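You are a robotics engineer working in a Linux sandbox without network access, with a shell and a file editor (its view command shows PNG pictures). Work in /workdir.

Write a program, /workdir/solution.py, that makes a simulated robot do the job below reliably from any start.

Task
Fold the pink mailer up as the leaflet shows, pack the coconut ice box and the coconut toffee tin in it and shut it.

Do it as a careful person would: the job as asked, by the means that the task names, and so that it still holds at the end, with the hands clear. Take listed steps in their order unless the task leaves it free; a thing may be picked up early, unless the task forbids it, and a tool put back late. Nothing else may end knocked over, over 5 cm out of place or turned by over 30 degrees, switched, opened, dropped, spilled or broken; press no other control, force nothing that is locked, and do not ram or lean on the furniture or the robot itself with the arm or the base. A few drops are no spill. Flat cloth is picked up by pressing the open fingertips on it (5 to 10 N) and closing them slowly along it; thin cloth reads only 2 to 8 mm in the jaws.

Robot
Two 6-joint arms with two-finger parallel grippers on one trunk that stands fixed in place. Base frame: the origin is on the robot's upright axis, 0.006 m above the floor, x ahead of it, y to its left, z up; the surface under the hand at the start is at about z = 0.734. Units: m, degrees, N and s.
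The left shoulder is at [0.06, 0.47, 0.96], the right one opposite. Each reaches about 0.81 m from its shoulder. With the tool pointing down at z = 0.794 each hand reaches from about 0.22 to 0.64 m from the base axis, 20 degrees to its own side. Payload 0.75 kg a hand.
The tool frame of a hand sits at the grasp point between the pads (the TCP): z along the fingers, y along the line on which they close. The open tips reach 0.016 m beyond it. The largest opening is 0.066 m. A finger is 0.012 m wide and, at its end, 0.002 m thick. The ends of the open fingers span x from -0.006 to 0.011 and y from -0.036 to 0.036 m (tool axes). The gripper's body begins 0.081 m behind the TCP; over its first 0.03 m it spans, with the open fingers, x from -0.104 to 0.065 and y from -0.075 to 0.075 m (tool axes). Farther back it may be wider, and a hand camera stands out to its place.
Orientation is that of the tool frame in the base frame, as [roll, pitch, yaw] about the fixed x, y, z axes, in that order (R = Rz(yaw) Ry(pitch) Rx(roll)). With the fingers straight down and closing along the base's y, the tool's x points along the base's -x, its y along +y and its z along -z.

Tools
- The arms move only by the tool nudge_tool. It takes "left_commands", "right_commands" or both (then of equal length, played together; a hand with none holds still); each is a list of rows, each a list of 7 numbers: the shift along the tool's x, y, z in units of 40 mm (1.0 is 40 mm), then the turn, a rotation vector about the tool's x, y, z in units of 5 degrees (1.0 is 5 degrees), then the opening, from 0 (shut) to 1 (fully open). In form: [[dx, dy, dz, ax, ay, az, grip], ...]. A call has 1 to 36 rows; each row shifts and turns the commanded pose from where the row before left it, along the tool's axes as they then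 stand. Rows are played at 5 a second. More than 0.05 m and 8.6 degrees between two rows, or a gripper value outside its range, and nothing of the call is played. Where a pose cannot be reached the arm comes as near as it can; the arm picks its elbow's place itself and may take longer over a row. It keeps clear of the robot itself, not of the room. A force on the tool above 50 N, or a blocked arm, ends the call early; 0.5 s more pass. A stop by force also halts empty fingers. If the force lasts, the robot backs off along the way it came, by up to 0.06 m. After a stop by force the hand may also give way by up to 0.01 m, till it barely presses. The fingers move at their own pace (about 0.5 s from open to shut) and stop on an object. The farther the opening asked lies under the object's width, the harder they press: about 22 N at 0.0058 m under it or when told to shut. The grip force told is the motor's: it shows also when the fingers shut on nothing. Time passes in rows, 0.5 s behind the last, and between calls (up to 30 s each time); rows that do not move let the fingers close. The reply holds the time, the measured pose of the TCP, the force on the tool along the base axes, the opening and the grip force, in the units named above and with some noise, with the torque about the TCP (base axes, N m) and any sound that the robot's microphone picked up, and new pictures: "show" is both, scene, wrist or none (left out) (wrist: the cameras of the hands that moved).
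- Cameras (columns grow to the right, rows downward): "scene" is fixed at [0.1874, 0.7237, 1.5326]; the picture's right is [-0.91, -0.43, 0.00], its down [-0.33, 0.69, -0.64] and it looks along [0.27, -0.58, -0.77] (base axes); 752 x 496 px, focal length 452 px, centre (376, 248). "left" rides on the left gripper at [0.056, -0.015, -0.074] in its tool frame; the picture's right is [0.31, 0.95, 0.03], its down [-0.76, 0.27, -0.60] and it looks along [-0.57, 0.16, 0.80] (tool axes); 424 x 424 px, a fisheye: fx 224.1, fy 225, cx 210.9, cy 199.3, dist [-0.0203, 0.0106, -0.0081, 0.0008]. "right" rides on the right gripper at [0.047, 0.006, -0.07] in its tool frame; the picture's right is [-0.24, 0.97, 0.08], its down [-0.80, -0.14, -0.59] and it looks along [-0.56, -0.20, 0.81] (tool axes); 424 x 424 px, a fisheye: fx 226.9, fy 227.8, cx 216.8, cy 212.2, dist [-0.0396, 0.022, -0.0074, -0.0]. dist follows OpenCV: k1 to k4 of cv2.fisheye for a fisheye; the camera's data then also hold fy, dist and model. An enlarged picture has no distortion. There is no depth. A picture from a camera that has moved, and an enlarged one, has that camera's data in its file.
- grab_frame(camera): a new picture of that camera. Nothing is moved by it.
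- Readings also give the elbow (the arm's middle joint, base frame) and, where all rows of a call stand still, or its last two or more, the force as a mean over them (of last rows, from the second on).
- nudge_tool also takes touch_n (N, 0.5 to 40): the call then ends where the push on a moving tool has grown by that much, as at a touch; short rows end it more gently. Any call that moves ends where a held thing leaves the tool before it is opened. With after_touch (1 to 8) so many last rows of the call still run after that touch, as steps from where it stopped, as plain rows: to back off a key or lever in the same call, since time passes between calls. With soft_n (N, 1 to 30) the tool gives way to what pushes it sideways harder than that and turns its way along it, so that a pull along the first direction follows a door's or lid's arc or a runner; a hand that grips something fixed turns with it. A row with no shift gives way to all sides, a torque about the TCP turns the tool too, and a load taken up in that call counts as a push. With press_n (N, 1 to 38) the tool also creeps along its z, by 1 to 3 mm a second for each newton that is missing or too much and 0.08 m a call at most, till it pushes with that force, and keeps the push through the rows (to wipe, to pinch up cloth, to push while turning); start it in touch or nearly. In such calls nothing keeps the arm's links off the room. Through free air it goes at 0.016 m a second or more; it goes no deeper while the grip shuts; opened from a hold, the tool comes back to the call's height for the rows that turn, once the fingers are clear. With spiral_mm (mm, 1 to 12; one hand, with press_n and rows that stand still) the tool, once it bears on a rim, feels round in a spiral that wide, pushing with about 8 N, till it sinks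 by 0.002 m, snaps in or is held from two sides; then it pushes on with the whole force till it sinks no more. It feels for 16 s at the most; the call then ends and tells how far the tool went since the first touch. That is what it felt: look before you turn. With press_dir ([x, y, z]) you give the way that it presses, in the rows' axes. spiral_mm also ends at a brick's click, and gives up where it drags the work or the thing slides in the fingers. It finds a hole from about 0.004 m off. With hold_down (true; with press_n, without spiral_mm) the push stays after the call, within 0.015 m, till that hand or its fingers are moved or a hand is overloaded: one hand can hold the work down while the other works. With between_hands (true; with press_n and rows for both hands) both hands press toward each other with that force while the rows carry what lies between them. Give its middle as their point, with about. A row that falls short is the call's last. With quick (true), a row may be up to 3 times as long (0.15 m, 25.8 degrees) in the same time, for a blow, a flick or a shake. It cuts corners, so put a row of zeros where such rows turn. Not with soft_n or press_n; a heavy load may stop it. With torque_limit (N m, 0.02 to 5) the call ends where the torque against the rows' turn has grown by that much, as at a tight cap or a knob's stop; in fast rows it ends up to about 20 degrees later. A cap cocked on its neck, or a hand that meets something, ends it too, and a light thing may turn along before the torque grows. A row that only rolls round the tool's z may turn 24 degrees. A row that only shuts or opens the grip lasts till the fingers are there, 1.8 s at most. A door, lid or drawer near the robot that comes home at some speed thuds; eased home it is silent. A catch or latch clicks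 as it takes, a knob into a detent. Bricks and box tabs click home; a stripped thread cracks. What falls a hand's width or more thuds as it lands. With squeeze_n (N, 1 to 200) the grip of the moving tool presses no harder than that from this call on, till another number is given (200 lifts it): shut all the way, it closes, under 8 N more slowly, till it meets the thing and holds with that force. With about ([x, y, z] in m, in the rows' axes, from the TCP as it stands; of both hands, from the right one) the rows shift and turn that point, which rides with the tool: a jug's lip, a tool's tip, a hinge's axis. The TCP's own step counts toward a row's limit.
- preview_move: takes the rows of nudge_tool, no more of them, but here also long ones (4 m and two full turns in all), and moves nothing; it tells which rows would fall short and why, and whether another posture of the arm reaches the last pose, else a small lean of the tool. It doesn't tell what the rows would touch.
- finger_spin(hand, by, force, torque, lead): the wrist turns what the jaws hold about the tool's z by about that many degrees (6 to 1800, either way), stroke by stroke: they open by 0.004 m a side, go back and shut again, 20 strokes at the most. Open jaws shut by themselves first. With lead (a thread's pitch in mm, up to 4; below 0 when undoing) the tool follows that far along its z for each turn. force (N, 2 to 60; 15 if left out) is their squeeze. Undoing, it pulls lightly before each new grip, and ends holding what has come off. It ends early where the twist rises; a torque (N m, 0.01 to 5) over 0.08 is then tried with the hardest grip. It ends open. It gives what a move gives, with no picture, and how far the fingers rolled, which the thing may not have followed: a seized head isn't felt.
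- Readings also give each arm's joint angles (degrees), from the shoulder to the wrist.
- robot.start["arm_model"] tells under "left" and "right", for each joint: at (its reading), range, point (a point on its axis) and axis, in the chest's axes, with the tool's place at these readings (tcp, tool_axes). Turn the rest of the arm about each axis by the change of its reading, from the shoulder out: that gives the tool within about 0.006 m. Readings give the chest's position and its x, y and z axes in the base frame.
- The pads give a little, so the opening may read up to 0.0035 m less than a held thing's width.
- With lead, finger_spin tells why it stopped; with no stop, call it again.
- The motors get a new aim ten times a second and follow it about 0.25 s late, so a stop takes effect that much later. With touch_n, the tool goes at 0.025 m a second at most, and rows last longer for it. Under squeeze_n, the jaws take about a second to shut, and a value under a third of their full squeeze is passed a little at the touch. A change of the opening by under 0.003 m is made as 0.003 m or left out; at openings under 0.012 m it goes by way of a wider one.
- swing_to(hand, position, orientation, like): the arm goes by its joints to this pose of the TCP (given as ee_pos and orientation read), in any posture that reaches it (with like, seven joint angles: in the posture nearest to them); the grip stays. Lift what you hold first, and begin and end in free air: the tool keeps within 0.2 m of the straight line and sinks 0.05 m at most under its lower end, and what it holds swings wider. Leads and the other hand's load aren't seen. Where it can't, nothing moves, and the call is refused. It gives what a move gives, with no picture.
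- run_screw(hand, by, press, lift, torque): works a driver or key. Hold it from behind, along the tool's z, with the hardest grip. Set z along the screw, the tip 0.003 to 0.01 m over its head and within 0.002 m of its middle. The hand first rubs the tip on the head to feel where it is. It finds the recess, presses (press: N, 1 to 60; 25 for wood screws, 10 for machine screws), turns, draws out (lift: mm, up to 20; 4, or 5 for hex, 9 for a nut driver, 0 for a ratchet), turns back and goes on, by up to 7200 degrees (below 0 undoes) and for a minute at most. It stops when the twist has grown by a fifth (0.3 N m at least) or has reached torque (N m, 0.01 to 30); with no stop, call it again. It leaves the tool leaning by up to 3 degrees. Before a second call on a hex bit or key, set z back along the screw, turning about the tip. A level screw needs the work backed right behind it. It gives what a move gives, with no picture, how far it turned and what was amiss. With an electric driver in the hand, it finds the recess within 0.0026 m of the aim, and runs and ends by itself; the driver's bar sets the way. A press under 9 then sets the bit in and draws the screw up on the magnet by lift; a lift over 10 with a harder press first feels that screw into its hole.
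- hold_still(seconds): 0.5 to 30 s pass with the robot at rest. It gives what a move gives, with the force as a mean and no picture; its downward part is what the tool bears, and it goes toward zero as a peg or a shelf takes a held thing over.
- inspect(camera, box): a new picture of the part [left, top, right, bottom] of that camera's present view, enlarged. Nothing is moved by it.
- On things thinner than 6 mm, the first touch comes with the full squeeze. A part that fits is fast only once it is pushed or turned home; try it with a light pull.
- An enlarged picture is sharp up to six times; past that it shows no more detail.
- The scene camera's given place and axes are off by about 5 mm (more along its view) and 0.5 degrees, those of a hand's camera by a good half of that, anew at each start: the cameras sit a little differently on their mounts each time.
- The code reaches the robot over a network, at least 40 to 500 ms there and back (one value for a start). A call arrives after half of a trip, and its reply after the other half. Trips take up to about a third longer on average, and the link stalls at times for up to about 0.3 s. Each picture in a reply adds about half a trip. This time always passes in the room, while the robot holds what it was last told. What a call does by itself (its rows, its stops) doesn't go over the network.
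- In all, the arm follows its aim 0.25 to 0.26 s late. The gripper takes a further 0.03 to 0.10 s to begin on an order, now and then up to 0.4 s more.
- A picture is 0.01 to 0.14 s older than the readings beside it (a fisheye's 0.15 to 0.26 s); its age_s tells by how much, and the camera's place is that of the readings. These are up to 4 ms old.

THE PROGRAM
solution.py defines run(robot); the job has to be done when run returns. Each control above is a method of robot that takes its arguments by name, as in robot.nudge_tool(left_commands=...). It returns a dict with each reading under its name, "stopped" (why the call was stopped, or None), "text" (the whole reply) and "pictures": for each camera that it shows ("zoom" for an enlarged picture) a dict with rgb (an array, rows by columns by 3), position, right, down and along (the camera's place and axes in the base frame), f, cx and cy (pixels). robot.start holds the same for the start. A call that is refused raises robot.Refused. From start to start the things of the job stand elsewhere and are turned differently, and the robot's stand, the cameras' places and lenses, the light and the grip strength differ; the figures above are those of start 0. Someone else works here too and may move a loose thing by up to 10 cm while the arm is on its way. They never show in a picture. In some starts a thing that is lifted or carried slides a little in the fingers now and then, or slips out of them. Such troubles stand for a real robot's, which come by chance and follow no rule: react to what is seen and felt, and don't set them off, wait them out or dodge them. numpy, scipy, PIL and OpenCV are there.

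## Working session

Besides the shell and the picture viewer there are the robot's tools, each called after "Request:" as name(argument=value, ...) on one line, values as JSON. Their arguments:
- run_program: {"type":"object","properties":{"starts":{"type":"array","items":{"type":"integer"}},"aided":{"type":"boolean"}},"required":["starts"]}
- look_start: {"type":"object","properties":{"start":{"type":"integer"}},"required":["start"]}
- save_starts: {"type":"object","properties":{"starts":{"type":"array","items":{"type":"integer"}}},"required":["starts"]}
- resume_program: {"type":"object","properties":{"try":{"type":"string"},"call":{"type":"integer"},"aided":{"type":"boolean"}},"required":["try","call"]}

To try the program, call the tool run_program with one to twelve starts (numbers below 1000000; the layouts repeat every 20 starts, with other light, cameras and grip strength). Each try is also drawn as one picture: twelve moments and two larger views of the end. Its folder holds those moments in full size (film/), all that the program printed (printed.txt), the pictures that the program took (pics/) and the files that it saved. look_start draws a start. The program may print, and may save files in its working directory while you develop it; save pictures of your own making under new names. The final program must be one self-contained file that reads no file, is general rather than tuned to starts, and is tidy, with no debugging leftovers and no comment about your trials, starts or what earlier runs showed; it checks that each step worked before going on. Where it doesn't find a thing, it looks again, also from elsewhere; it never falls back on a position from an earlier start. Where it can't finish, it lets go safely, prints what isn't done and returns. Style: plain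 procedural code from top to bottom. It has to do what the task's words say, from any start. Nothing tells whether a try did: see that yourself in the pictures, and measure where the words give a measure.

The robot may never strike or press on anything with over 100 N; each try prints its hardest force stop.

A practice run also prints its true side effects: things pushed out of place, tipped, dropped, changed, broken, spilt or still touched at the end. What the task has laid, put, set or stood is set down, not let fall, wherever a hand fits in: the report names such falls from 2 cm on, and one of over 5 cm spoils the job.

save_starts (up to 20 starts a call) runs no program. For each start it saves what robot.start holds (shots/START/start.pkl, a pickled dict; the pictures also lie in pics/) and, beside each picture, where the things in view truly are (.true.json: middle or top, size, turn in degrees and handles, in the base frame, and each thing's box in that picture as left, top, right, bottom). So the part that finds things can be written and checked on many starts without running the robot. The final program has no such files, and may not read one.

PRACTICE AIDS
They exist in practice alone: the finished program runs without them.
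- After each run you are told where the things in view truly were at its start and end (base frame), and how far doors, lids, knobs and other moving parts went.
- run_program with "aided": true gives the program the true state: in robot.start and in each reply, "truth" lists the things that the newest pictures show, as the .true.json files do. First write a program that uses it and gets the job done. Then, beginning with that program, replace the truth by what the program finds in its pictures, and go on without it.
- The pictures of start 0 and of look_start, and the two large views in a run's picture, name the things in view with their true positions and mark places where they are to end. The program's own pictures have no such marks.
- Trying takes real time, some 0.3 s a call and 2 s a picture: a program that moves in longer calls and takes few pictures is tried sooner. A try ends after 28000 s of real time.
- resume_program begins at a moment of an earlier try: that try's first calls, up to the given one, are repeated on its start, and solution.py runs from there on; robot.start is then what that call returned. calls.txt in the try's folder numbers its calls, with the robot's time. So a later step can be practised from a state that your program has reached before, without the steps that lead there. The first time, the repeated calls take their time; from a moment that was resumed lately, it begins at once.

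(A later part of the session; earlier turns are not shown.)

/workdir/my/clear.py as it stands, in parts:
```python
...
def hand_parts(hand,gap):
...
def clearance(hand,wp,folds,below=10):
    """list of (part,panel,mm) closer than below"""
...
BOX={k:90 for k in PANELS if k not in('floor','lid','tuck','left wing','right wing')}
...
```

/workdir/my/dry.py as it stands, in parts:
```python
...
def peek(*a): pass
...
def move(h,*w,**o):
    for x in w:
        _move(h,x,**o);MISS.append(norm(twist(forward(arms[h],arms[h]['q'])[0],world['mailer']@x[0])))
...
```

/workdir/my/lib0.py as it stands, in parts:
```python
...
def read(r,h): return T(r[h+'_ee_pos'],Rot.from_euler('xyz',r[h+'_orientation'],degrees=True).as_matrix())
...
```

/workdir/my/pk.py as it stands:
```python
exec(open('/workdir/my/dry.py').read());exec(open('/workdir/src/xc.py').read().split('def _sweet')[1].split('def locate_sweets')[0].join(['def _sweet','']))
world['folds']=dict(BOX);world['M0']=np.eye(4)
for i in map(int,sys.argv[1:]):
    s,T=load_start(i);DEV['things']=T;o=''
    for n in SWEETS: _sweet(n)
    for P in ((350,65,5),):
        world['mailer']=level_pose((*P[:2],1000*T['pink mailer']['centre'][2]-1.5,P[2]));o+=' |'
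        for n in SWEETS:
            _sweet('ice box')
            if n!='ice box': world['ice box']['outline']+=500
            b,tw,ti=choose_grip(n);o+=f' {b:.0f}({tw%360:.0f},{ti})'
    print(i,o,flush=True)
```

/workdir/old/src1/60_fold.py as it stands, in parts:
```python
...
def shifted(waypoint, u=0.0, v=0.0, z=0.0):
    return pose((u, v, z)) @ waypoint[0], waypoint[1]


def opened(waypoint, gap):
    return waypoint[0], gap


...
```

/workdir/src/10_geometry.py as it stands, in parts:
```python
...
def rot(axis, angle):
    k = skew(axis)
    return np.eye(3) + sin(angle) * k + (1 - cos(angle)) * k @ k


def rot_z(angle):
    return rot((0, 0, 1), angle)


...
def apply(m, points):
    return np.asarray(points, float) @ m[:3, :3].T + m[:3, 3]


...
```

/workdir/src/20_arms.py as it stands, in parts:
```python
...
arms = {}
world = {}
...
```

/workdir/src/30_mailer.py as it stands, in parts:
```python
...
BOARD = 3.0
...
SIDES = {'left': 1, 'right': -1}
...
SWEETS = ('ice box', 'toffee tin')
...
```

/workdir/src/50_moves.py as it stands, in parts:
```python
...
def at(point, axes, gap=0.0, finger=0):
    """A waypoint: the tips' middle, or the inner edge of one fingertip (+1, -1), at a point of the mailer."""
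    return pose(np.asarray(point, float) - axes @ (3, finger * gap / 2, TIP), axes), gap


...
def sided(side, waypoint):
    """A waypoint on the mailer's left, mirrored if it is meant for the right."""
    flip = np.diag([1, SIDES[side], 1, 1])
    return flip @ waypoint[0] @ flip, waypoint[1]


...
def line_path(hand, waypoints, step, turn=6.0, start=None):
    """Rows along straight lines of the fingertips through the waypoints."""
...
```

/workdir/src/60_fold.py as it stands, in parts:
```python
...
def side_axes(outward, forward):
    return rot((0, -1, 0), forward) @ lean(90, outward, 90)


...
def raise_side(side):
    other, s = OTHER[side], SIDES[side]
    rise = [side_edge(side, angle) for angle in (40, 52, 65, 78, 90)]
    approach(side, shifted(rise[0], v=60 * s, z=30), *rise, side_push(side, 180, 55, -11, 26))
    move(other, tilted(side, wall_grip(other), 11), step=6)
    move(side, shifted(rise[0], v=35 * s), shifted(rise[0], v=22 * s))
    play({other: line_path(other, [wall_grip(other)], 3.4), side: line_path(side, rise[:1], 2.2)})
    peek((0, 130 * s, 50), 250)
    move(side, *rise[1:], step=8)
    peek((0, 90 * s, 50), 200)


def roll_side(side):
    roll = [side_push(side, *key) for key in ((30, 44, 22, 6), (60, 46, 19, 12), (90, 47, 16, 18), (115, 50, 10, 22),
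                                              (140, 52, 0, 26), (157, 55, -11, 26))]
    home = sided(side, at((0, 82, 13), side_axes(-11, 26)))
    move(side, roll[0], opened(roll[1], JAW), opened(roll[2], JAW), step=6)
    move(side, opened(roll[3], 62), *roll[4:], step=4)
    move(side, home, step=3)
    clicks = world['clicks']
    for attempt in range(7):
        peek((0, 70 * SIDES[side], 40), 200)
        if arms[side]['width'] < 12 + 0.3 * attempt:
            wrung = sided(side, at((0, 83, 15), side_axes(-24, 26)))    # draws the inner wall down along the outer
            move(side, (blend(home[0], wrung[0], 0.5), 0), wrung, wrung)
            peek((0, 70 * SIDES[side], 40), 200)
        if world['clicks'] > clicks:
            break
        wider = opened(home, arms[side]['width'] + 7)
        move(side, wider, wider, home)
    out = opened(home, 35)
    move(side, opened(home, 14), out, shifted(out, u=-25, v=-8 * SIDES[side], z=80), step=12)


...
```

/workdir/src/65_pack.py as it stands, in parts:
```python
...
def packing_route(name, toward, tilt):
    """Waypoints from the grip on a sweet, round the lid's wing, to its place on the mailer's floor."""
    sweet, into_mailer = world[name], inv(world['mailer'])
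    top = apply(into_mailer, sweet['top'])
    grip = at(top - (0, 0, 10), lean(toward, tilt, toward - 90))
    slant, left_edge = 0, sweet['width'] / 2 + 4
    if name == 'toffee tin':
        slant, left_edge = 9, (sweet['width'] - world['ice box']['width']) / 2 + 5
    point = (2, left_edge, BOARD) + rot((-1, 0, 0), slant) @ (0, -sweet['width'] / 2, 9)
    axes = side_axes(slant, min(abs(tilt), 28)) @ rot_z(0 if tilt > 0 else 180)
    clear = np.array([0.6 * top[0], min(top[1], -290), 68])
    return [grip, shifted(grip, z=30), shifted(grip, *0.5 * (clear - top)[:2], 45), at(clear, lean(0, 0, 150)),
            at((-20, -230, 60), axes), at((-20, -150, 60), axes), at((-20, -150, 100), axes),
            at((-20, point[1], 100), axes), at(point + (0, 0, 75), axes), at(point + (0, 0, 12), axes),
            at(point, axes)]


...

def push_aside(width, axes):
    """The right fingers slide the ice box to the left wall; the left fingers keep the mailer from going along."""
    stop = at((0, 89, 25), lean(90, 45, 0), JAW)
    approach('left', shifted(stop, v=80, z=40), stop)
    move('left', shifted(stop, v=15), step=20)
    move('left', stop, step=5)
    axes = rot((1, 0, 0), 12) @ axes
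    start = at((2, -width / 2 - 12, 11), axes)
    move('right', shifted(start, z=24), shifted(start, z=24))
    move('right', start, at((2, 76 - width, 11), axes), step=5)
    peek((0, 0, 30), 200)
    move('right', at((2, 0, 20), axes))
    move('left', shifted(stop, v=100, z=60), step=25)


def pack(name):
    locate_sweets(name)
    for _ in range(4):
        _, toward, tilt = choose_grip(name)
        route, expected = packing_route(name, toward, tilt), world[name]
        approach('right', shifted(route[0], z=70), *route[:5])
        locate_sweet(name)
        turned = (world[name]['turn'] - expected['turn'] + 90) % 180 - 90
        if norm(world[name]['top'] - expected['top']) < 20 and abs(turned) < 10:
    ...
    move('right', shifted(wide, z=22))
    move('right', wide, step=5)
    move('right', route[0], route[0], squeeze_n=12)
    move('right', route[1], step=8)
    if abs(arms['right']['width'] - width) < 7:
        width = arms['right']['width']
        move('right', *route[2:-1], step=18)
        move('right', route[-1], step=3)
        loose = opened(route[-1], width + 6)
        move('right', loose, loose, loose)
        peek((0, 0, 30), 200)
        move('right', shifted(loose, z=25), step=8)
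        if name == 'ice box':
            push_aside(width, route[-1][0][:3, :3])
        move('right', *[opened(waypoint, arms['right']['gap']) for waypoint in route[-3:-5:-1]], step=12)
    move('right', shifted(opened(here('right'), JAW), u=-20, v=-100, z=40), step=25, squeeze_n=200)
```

View /workdir/my/a.png

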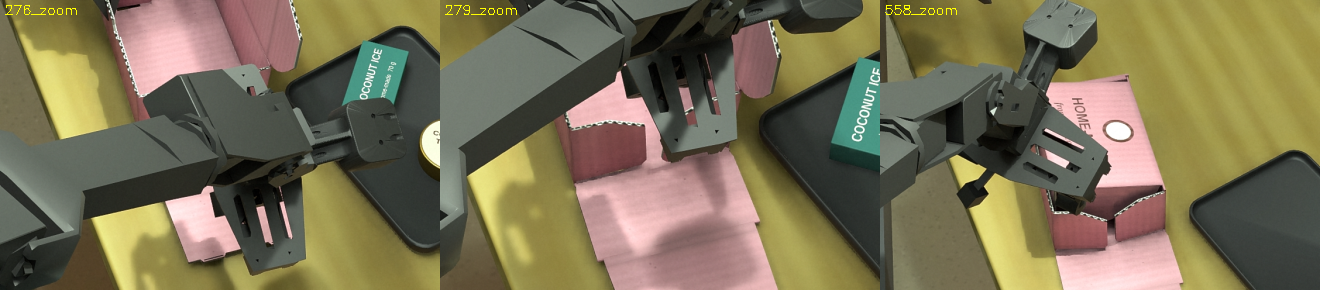

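```bash
cd /workdir
python3 - <<'E'
s=open('src/60_fold.py').read()
old=s[s.index("    clicks = world['clicks']"):s.index("    out = opened(home, 35)")]
new='''    wring = [sided(side, at((0, 81.5, z), side_axes(slant, 26))) for slant, z in ((-2, 21), (-10, 19), (-18, 16))]
    clicks = world['clicks']
    for attempt in range(6):
        peek((0, 70 * SIDES[side], 40), 200)
        if arms[side]['width'] < 12.5 + 0.3 * attempt:
            move(side, opened(home, 16), opened(wring[0], 16), wring[0], wring[0])
            peek((0, 70 * SIDES[side], 40), 200)
            move(side, *wring[1:], wring[2])        # the turning jaws draw the inner wall down into its slots
            peek((0, 70 * SIDES[side], 40), 200)
        if world['clicks'] > clicks:
            break
        wider = opened(home, max(arms[side]['width'] + 4, 20))
        move(side, wider, wider, home)
'''
s=s.replace(old,new)
s=s.replace("move(side, shifted(rise[0], v=35 * s), shifted(rise[0], v=22 * s))","move(side, shifted(rise[0], v=35 * s, z=-14), shifted(rise[0], v=22 * s, z=-14))").replace("line_path(side, rise[:1], 2.2)","line_path(side, rise[:1], 2.6)")
open('src/60_fold.py','w').write(s)
s=open('src/65_pack.py').read()
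old=s[s.index("    slant, left_edge = 0"):s.index("    clear = ")]
new='''    if name == 'ice box':
        s, outer_edge = 1, 62
    else:
        s, outer_edge = -1, sweet['width'] + world['ice box']['width'] - 50
    slant = max(outer_edge - 41, 5)
    point = (3, outer_edge - sweet['width'], BOARD) + rot((1, 0, 0), slant) @ (0, sweet['width'] / 2, 9)
    point[1] *= s
    axes = side_axes(-slant * s, min(abs(tilt), 27)) @ rot_z(0 if tilt > 0 else 180)
'''
s=s.replace(old,new)
s=s.replace(s[s.index("def push_aside"):s.index("def pack(")],'').replace('''        if name == 'ice box':
            push_aside(width, route[-1][0][:3, :3])
''','').replace("width + 6","width + 8").replace("at((-20, point[1], 100), axes), at(point + (0, 0, 75), axes), at(point + (0, 0, 12), axes),\n            at(point, axes)]","at((-20, 12 * s, 110), axes), at((3, 15 * s, 92), axes), at(point + (0, -2 * s, 12), axes),\n            at(point, axes)]").replace("at((-20, -150, 100), axes)","at((-20, -150, 110), axes)").replace("shifted(loose, z=25)","shifted(loose, v=-0.2 * loose[0][1, 3], z=25)")
open('src/65_pack.py','w').write(s)
E
cat > my/t.py <<'E'
exec(open('/workdir/my/dry.py').read())
for w1,w2 in ((48,55),(52,59)):
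  world['ice box']=dict(top=np.array([450,-150,760]),width=w1);world['toffee tin']=dict(top=np.array([450,-150,760]),width=w2)
  for n in SWEETS:
    for t in (-16,28):
      r=packing_route(n,0,t);wp=opened(r[-1],world[n]['width']+7)
      f=apply(wp[0],np.vstack([hand_parts('right',wp[1])[k][:8] for k in('f+1','f-1')]))
      print(w1,w2,n,t,clearance('right',wp,BOX,7),'finger left',f[:,1].max().round(),'box edge',62-w1)
E
python3 my/t.py; sed -i 's/for P in ((350,65,5),)/for P in ((350,65,5),(345,50,5))/' my/pk.py; python3 my/pk.py 0 2 3 6 9 12 16 | tr '\n' ' '
```

```text
48 55 ice box -16 f+1/floor:5 body/RT:6 body/RI:6 finger left 62.0 box edge 14
48 55 ice box 28 f-1/floor:5 body/front:7 cam/lid:-3 cam/tuck:3 body/RT:4 body/RI:4 finger left 62.0 box edge 14
48 55 toffee tin -16 f-1/floor:6 finger left 15.0 box edge 14
48 55 toffee tin 28 f+1/floor:6 eye/front:3 cam/lid:-0 cam/tuck:5 finger left 15.0 box edge 14
52 59 ice box -16 f+1/floor:5 body/RT:7 body/RI:6 finger left 61.0 box edge 10
52 59 ice box 28 f-1/floor:6 cam/lid:-3 cam/tuck:3 body/RFE:6 f-1/RT:5 body/RT:2 f-1/RI:5 body/RI:3 finger left 61.0 box edge 10
52 59 toffee tin -16 f-1/floor:6 f-1/LT:7 f-1/LI:7 finger left 13.0 box edge 10
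52 59 toffee tin 28 f+1/floor:6 eye/front:1 cam/lid:-3 cam/tuck:3 f+1/LFE:5 body/LFE:5 f+1/LO:6 body/LO:6 f+1/LT:2 body/LT:4 f+1/LI:2 body/LI:4 finger left 13.0 box edge 10
0  | 7(12,-16) 2(240,28) | 10(12,-16) 1(90,-16) 2  | 35(234,40) 2(210,28) | 34(234,40) 2(210,28) 3  | 6(189,-16) 2(240,28) | 8(9,-16) 1(90,-16) 6  | 33(161,28) 4(270,40) | 33(161,28) 3(300,40) 9  | 7(223,-16) 1(90,-16) | 9(223,-16) 1(90,-16) 12  | 6(107,-16) 3(150,28) | 9(287,-16) 1(300,-16) 16  | 4(263,-16) 15(270,28) | 6(83,-16) 4(270,28) 
```

```bash
cd /workdir && ls && ls src my && wc -l src/* && cat b.sh
```

```text
G
L
M
T
__pycache__
b.sh
my
old
pics
runs
shots
solution.py
src
start0
my:
a.png
b.png
c.png
cal.py
clear.py
dry.py
dry2.py
e1.py
e2.py
env.py
id.py
k.py
kin.py
lib0.py
m0.png
m12.png
m16.png
m4.png
m8.png
mm.py
model.py
mont.py
pk.py
pnp.pkl
pnp.py
rect.py
t.py
top.py
views.py

src:
10_geometry.py
20_arms.py
30_mailer.py
40_vision.py
50_moves.py
55_look.py
60_fold.py
65_pack.py
70_shut.py
dev.py
x1.py
x2.py
x3.py
xc.py
   85 src/10_geometry.py
  172 src/20_arms.py
   77 src/30_mailer.py
   69 src/40_vision.py
  135 src/50_moves.py
   61 src/55_look.py
  224 src/60_fold.py
   69 src/65_pack.py
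   86 src/70_shut.py
   58 src/dev.py
   13 src/x1.py
   16 src/x2.py
   30 src/x3.py
   31 src/xc.py
 1126 total
#!/bin/bash
# build a dev solution from src/[0-9]*.py + dev + experiment files
cd /workdir; cat src/[0-9]*.py src/dev.py $(for x in "$@"; do echo src/$x.py; done) > solution.py; python3 -m py_compile solution.py
```

```bash
cd /workdir && cat src/10_geometry.py src/20_arms.py src/30_mailer.py
```

```text
import re

import cv2
import numpy as np
from scipy.optimize import least_squares
from scipy.spatial.transform import Rotation

# ---------------------------------------------------------------- geometry (mm, degrees)

RAD = np.pi / 180
inv = np.linalg.inv
norm = np.linalg.norm


def sin(a):
    return np.sin(a * RAD)


def cos(a):
    return np.cos(a * RAD)


def unit(v):
    v = np.asarray(v, float)
    return v / np.maximum(norm(v, axis=-1, keepdims=True), 1e-12)


def skew(a):
    return np.array([[0, -a[2], a[1]], [a[2], 0, -a[0]], [-a[1], a[0], 0]])


def rot(axis, angle):
    k = skew(axis)
    return np.eye(3) + sin(angle) * k + (1 - cos(angle)) * k @ k


def rot_z(angle):
    return rot((0, 0, 1), angle)


def pose(p, r=np.eye(3)):
    m = np.eye(4)
    m[:3, :3], m[:3, 3] = r, p
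    return m


def offset(x):
    """The pose for a shift x[:3] and a rotation vector x[3:]."""
    return pose(x[:3], rot(unit(x[3:6]), norm(x[3:6])))


def twist(a, b):
    """Shift and rotation vector that lead from pose a to pose b."""
    return np.r_[b[:3, 3] - a[:3, 3], Rotation.from_matrix(b[:3, :3] @ a[:3, :3].T).as_rotvec() / RAD]


def blend(a, b, share):
    step = twist(a, b) * share
    return pose(a[:3, 3] + step[:3], offset(step)[:3, :3] @ a[:3, :3])


def apply(m, points):
    return np.asarray(points, float) @ m[:3, :3].T + m[:3, 3]


def level_pose(x):
    """The pose for x, y, z and a turn about the upright."""
    return pose(x[:3], rot_z(x[3]))


def heading(m):
    return np.arctan2(m[1, 0], m[0, 0]) / RAD


def squared_up(columns):
    u, _, vt = np.linalg.svd(np.column_stack(columns))
    return u @ vt


def lean(toward, tilt, jaws):
    """Tool axes: the jaws close along azimuth `jaws`, then the wrist leans toward azimuth `toward`."""
    down = rot_z(jaws - 90) @ np.diag([-1.0, 1, -1])
    return rot((-sin(toward), cos(toward), 0), tilt) @ down


# ---------------------------------------------------------------- the arms

HANDS = ('left', 'right')
TIP = 16.0          # the fingertips lie this far beyond the TCP
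JAW = 66.0          # widest opening
PARK = np.array([5.0, -18, 105, 0, 80, 5])
FRICTION = np.array([0.19, 0.54, 0.39, 0.18, 0.26, 0.21])     # lag of each joint behind its aim
FRICTION_PER_LOAD = np.array([0, 0.075, 0, 0, 0, 0])
SAG_PER_LOAD = np.array([0, -0.175, -0.10, -0.54, -0.2, 0])
GIVE = np.array([0.35, 0.21, 0.22, 0.3, 0.2, 2.7])           # degrees per N m
DECK = np.array([180, 833])                                  # front edge and top of the robot's own deck
HAND_BALLS = np.array([(-86, 0, -115, 35), (0, 52, -92, 31), (0, -52, -92, 31), (50, -4, -76, 24),
                       (0, 0, -140, 40), (0, 0, -200, 45)])  # the hand's bulk: centres and radii, tool axes

arms = {}
world = {}


def make_arm(start, hand):
    m, six = start['arm_model'][hand], [0, 1, 3, 4, 5, 6]
    chest = 1000 * np.array(start['chest position'])
    return dict(at=np.array(m['at'])[six], limits=np.array(m['range'])[six],
                point=1000 * np.array(m['point'])[six] + chest, axis=unit(np.array(m['axis'])[six]),
                tool=pose(1000 * np.array(m['tcp']) + chest, squared_up(m['tool_axes'])),
                zero=np.zeros(6), mount=np.zeros(6), way=np.zeros(6), views=[], gap=JAW)


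def forward(arm, q):
    """Tool pose, Jacobian and joint places for the joint angles q."""
    r, t = np.eye(3), np.zeros(3)
    points, axes = np.zeros((6, 3)), np.zeros((6, 3))
    for i in range(6):
        points[i], axes[i] = r @ arm['point'][i] + t, r @ arm['axis'][i]
        r = r @ rot(arm['axis'][i], q[i] - arm['at'][i])
        t = points[i] - r @ arm['point'][i]
    tool = pose(t, r) @ arm['tool']
    return tool, np.vstack([np.cross(axes, tool[:3, 3] - points).T * RAD, axes.T]), points


def inverse(arm, goal, q):
    """Joint angles near q for the tool pose; the fingertips' place counts more than their lean."""
    low, high = arm['limits'][:, 0] + arm['zero'] + 4, arm['limits'][:, 1] + arm['zero'] - 4
    low[2] = 22
    q, weight = np.clip(q, low, high), np.array([1, 1, 1, 0.3, 0.3, 0.3])
    reach = pose((0, 0, TIP))
    for _ in range(25):
        tool, jac, _ = forward(arm, q)
        miss = twist(tool @ reach, goal @ reach)
        jac[:3] -= skew(tool[:3, 2] * TIP) @ jac[3:] * RAD
        jac *= weight[:, None]
        for _ in range(2):
            step = np.linalg.solve(jac.T @ jac + 0.002 * np.eye(6), jac.T @ (miss * weight))
            jac[:, ((q <= low) & (step < 0)) | ((q >= high) & (step > 0))] = 0
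        if np.abs(step).max() < 0.01:
            break
        q = np.clip(q + step * min(1, 20 / np.abs(step).max()), low, high)
    return q, miss


def gravity_load(arm, q):
    tool, jac, p = forward(arm, q)
    masses = ((0.3 * p[1] + 0.7 * p[2], 7.7, 1), (0.4 * p[2] + 0.6 * p[4], 7.3, 2),
              (0.45 * tool[:3, 3] + 0.55 * p[4], 9.3, 4))
    return sum(weight / 1000 * (np.cross(at - p, (0, 0, -1)) * jac[3:].T).sum(1) * (np.arange(6) <= last)
               for at, weight, last in masses)


def lag(arm, q, way):
    """How far the aim has to lead each joint to keep it moving that way."""
    load = gravity_load(arm, q)
    return way * (FRICTION + FRICTION_PER_LOAD * np.abs(load)) + SAG_PER_LOAD * load


def read_pose(reply, hand):
    return pose(1000 * np.array(reply[hand + '_ee_pos']),
                Rotation.from_euler('xyz', reply[hand + '_orientation'], degrees=True).as_matrix())


def take_readings(reply):
    world['reply'] = reply
    world['clicks'] = world.get('clicks', 0) + reply['text'].count('click')
    for hand, arm in arms.items():
        q = np.delete(reply[hand + '_joint angles'], 2)
        tool, jac, _ = forward(arm, q)
        arm['read_tool'] = read_pose(reply, hand)
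        q += np.linalg.solve(jac.T @ jac + 4 * np.eye(6), jac.T @ twist(tool, arm['read_tool']))
        arm['read'] = q
        arm['width'] = 1000 * reply[hand + '_gripper_width']


def true_joints(arm):
    return arm['read'] + arm['zero']


def true_tool(hand):
    return forward(arms[hand], true_joints(arms[hand]))[0]


def swing_aim(hand, aim, like):
    angles = Rotation.from_matrix(aim[:3, :3]).as_euler('xyz', degrees=True)
    take_readings(world['robot'].swing_to(hand=hand, position=(aim[:3, 3] / 1000).tolist(),
                                          orientation=angles.tolist(), like=np.insert(like, 2, 0).tolist()))
    arms[hand]['aim'] = aim


def swing(hand, q, splits=2):
    """Swing to a posture, in parts if the arc is too wide; this also makes the robot's aim known."""
    arm = arms[hand]
    read = q - arm['zero']
    way = np.clip((read - arm['read']) / 0.5, -1, 1)
    try:
        swing_aim(hand, forward(arm, read + lag(arm, read, way))[0], read)
    except world['robot'].Refused as refusal:
        if not splits:
            raise RuntimeError(f'the {hand} arm cannot swing there: {refusal}')
        swing(hand, (true_joints(arm) + q) / 2, splits - 1)
        swing(hand, q, splits - 1)
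    arm.update(q=q, way=way)


def wait(seconds):
    take_readings(world['robot'].hold_still(seconds=seconds))


def row_between(a, b, gap):
    step = twist(np.eye(4), inv(a) @ b)
    return [*(step[:3] / 40).tolist(), *(step[3:] / 5).tolist(), float(np.clip(gap / JAW, 0, 1))]


def play(paths, **options):
    """Run the hands together through lists of (true joint angles, jaw gap), one entry a row."""
    plan = []
    state = {hand: {key: arms[hand][key] for key in ('q', 'way', 'aim', 'gap')} for hand in paths}
    for i in range(max(len(path) for path in paths.values())):
        before, state, parts = state, {}, 1
        for hand, path in paths.items():
            arm, old = arms[hand], before[hand]
            q, gap = path[min(i, len(path) - 1)]
            way = np.clip(old['way'] + (q - old['q']) / 0.04, -1, 1)
            read = q - arm['zero']
            aim = forward(arm, read + lag(arm, read, way))[0]
            state[hand] = dict(q=q, way=way, aim=aim, gap=gap)
            step = twist(old['aim'], aim)
            parts = max(parts, int(norm(step[:3]) / 49) + 1, int(norm(step[3:]) / 8.5) + 1)
        for k in range(1, parts):
            plan.append({hand: dict(state[hand], aim=blend(before[hand]['aim'], state[hand]['aim'], k / parts))
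                         for hand in paths})
        plan.append(state)
    while plan:
        chunk = plan[:36 if len(plan) > 72 or len(plan) <= 36 else len(plan) // 2]
        rows = {}
        for hand in paths:
            aims = [arms[hand]['aim']] + [state[hand]['aim'] for state in chunk]
            rows[hand + '_commands'] = [row_between(a, b, state[hand]['gap'])
                                        for a, b, state in zip(aims, aims[1:], chunk)]
        reply = world['robot'].nudge_tool(**rows, **options)
        take_readings(reply)
        let_go = re.search(r'stopped in row (\d+).*left the tool', reply['text'])
        if let_go:
            chunk = chunk[:int(let_go.group(1))]
        for hand in paths:
            arms[hand].update(chunk[-1][hand])
        if let_go:
            for hand in paths:
                swing_aim(hand, arms[hand]['aim'], arms[hand]['read'])
        elif reply['stopped'] or 'hand out of reach' in reply['text']:
            for hand in paths:
                swing(hand, true_joints(arms[hand]))
            raise RuntimeError('an arm was stopped on its way')
        plan = plan[len(chunk):]


# ---------------------------------------------------------------- the mailer
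# Its frame lies under the middle of its floor: u runs toward the lid, v to the left, z up.

BOARD = 3.0
TRAY = np.array([145, 192])
SIDES = {'left': 1, 'right': -1}
OTHER = {'left': 'right', 'right': 'left'}
ENDS = {'back': 1, 'front': -1}
SWEETS = ('ice box', 'toffee tin')


def mirrored(half):
    return half + [(u, -v) for u, v in half[::-1]]


def make_panels():
    """name: (parent, point on the crease, axis of the fold, clockwise outline on the flat blank)"""
    panels = {
        'floor': (None, (0, 0), (1, 0), mirrored([(-56.5, 83.3), (56.5, 83.3)])),
        'front': ('floor', (-56.5, 0), (0, 1),
                  mirrored([(-109.5, 2), (-112.5, 7.5), (-120, 11), (-120, 80), (-56.5, 80)])),
        'back': ('floor', (56.5, 0), (0, -1), mirrored([(56.5, 80), (119.7, 80)])),
        'lid': ('back', (119.7, 0), (0, -1), mirrored([(119.7, 72.5), (229.7, 72.5)])),
        'tuck': ('lid', (229.7, 0), (0, -1),
                 mirrored([(229.7, 67.5), (268, 67.5), (277, 64.5), (283.5, 58), (286.5, 49)]))}
    ear = [(59.5, 80), (59.5, 129), (64, 132.5), (102, 132.5), (116, 107), (118, 80)]
    inner = [(19, 214.3), (22, 217.7), (37.5, 217.7), (40.5, 214.3), (51.5, 214.3), (53.5, 153.3)]
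    wing = [(121.5, 72.5), (127, 88), (137, 102), (151, 115), (168.5, 126.5), (203.5, 126.5), (222.5, 72.5)]
    for side, s in SIDES.items():
        for name, parent, crease, outline in (
                ('front ear', 'front', 80, [(-u, v) for u, v in ear[::-1]]),
                ('back ear', 'back', 80, ear),
                ('outer', 'floor', 83.3,
                 [(-56.5, 83.3), (-57.8, 90), (-57.8, 146.5), (57.8, 146.5), (57.8, 90), (56.5, 83.3)]),
                ('top', side + ' outer', 146.5, [(-54, 146.5), (-54, 153.3), (54, 153.3), (54, 146.5)]),
                ('inner', side + ' top', 153.3, [(-u, v) for u, v in inner[::-1]] + inner),
                ('wing', 'lid', 72.5, wing)):
            panels[side + ' ' + name] = (parent, (0, s * crease), (s, 0), [(u, s * v) for u, v in outline][::s])
    return panels


PANELS = make_panels()


def panel_poses(folds):
    """For each panel, the pose that takes it from the flat blank to where these folds put it."""
    poses = {}
    for name, (parent, point, axis, _) in PANELS.items():
        r, pivot = rot((*axis, 0), folds.get(name, 0)), np.array([*point, BOARD / 2])
        poses[name] = poses.get(parent, np.eye(4)) @ pose(pivot - r @ pivot, r)
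    return poses


def make_rim(step=5):
    """Points along the cut edges of the blank: panel, place, direction along the edge."""
    names, points, along = [], [], []
    for name, (_, _, _, outline) in PANELS.items():
        for a, b in zip(np.array(outline), np.roll(outline, -1, 0)):
            d, count = unit(b - a), int(norm(b - a) // step)
            for i in range(count):
                p = a + (b - a) * (i + 0.5) / count
                beyond = (p[0] - 4 * d[1], p[1] + 4 * d[0])
                if all(cv2.pointPolygonTest(np.float32(other[3]), beyond, True) < -1 for other in PANELS.values()):
                    names.append(name)
                    points.append((*p, BOARD))
                    along.append((*d, 0))
    return np.array(names), np.array(points), np.array(along)


RIM_PANEL, RIM_POINT, RIM_ALONG = make_rim()


def folded_rim(folds):
    poses = panel_poses(folds)
    return np.array([apply(poses[name], point) for name, point in zip(RIM_PANEL, RIM_POINT)])
```

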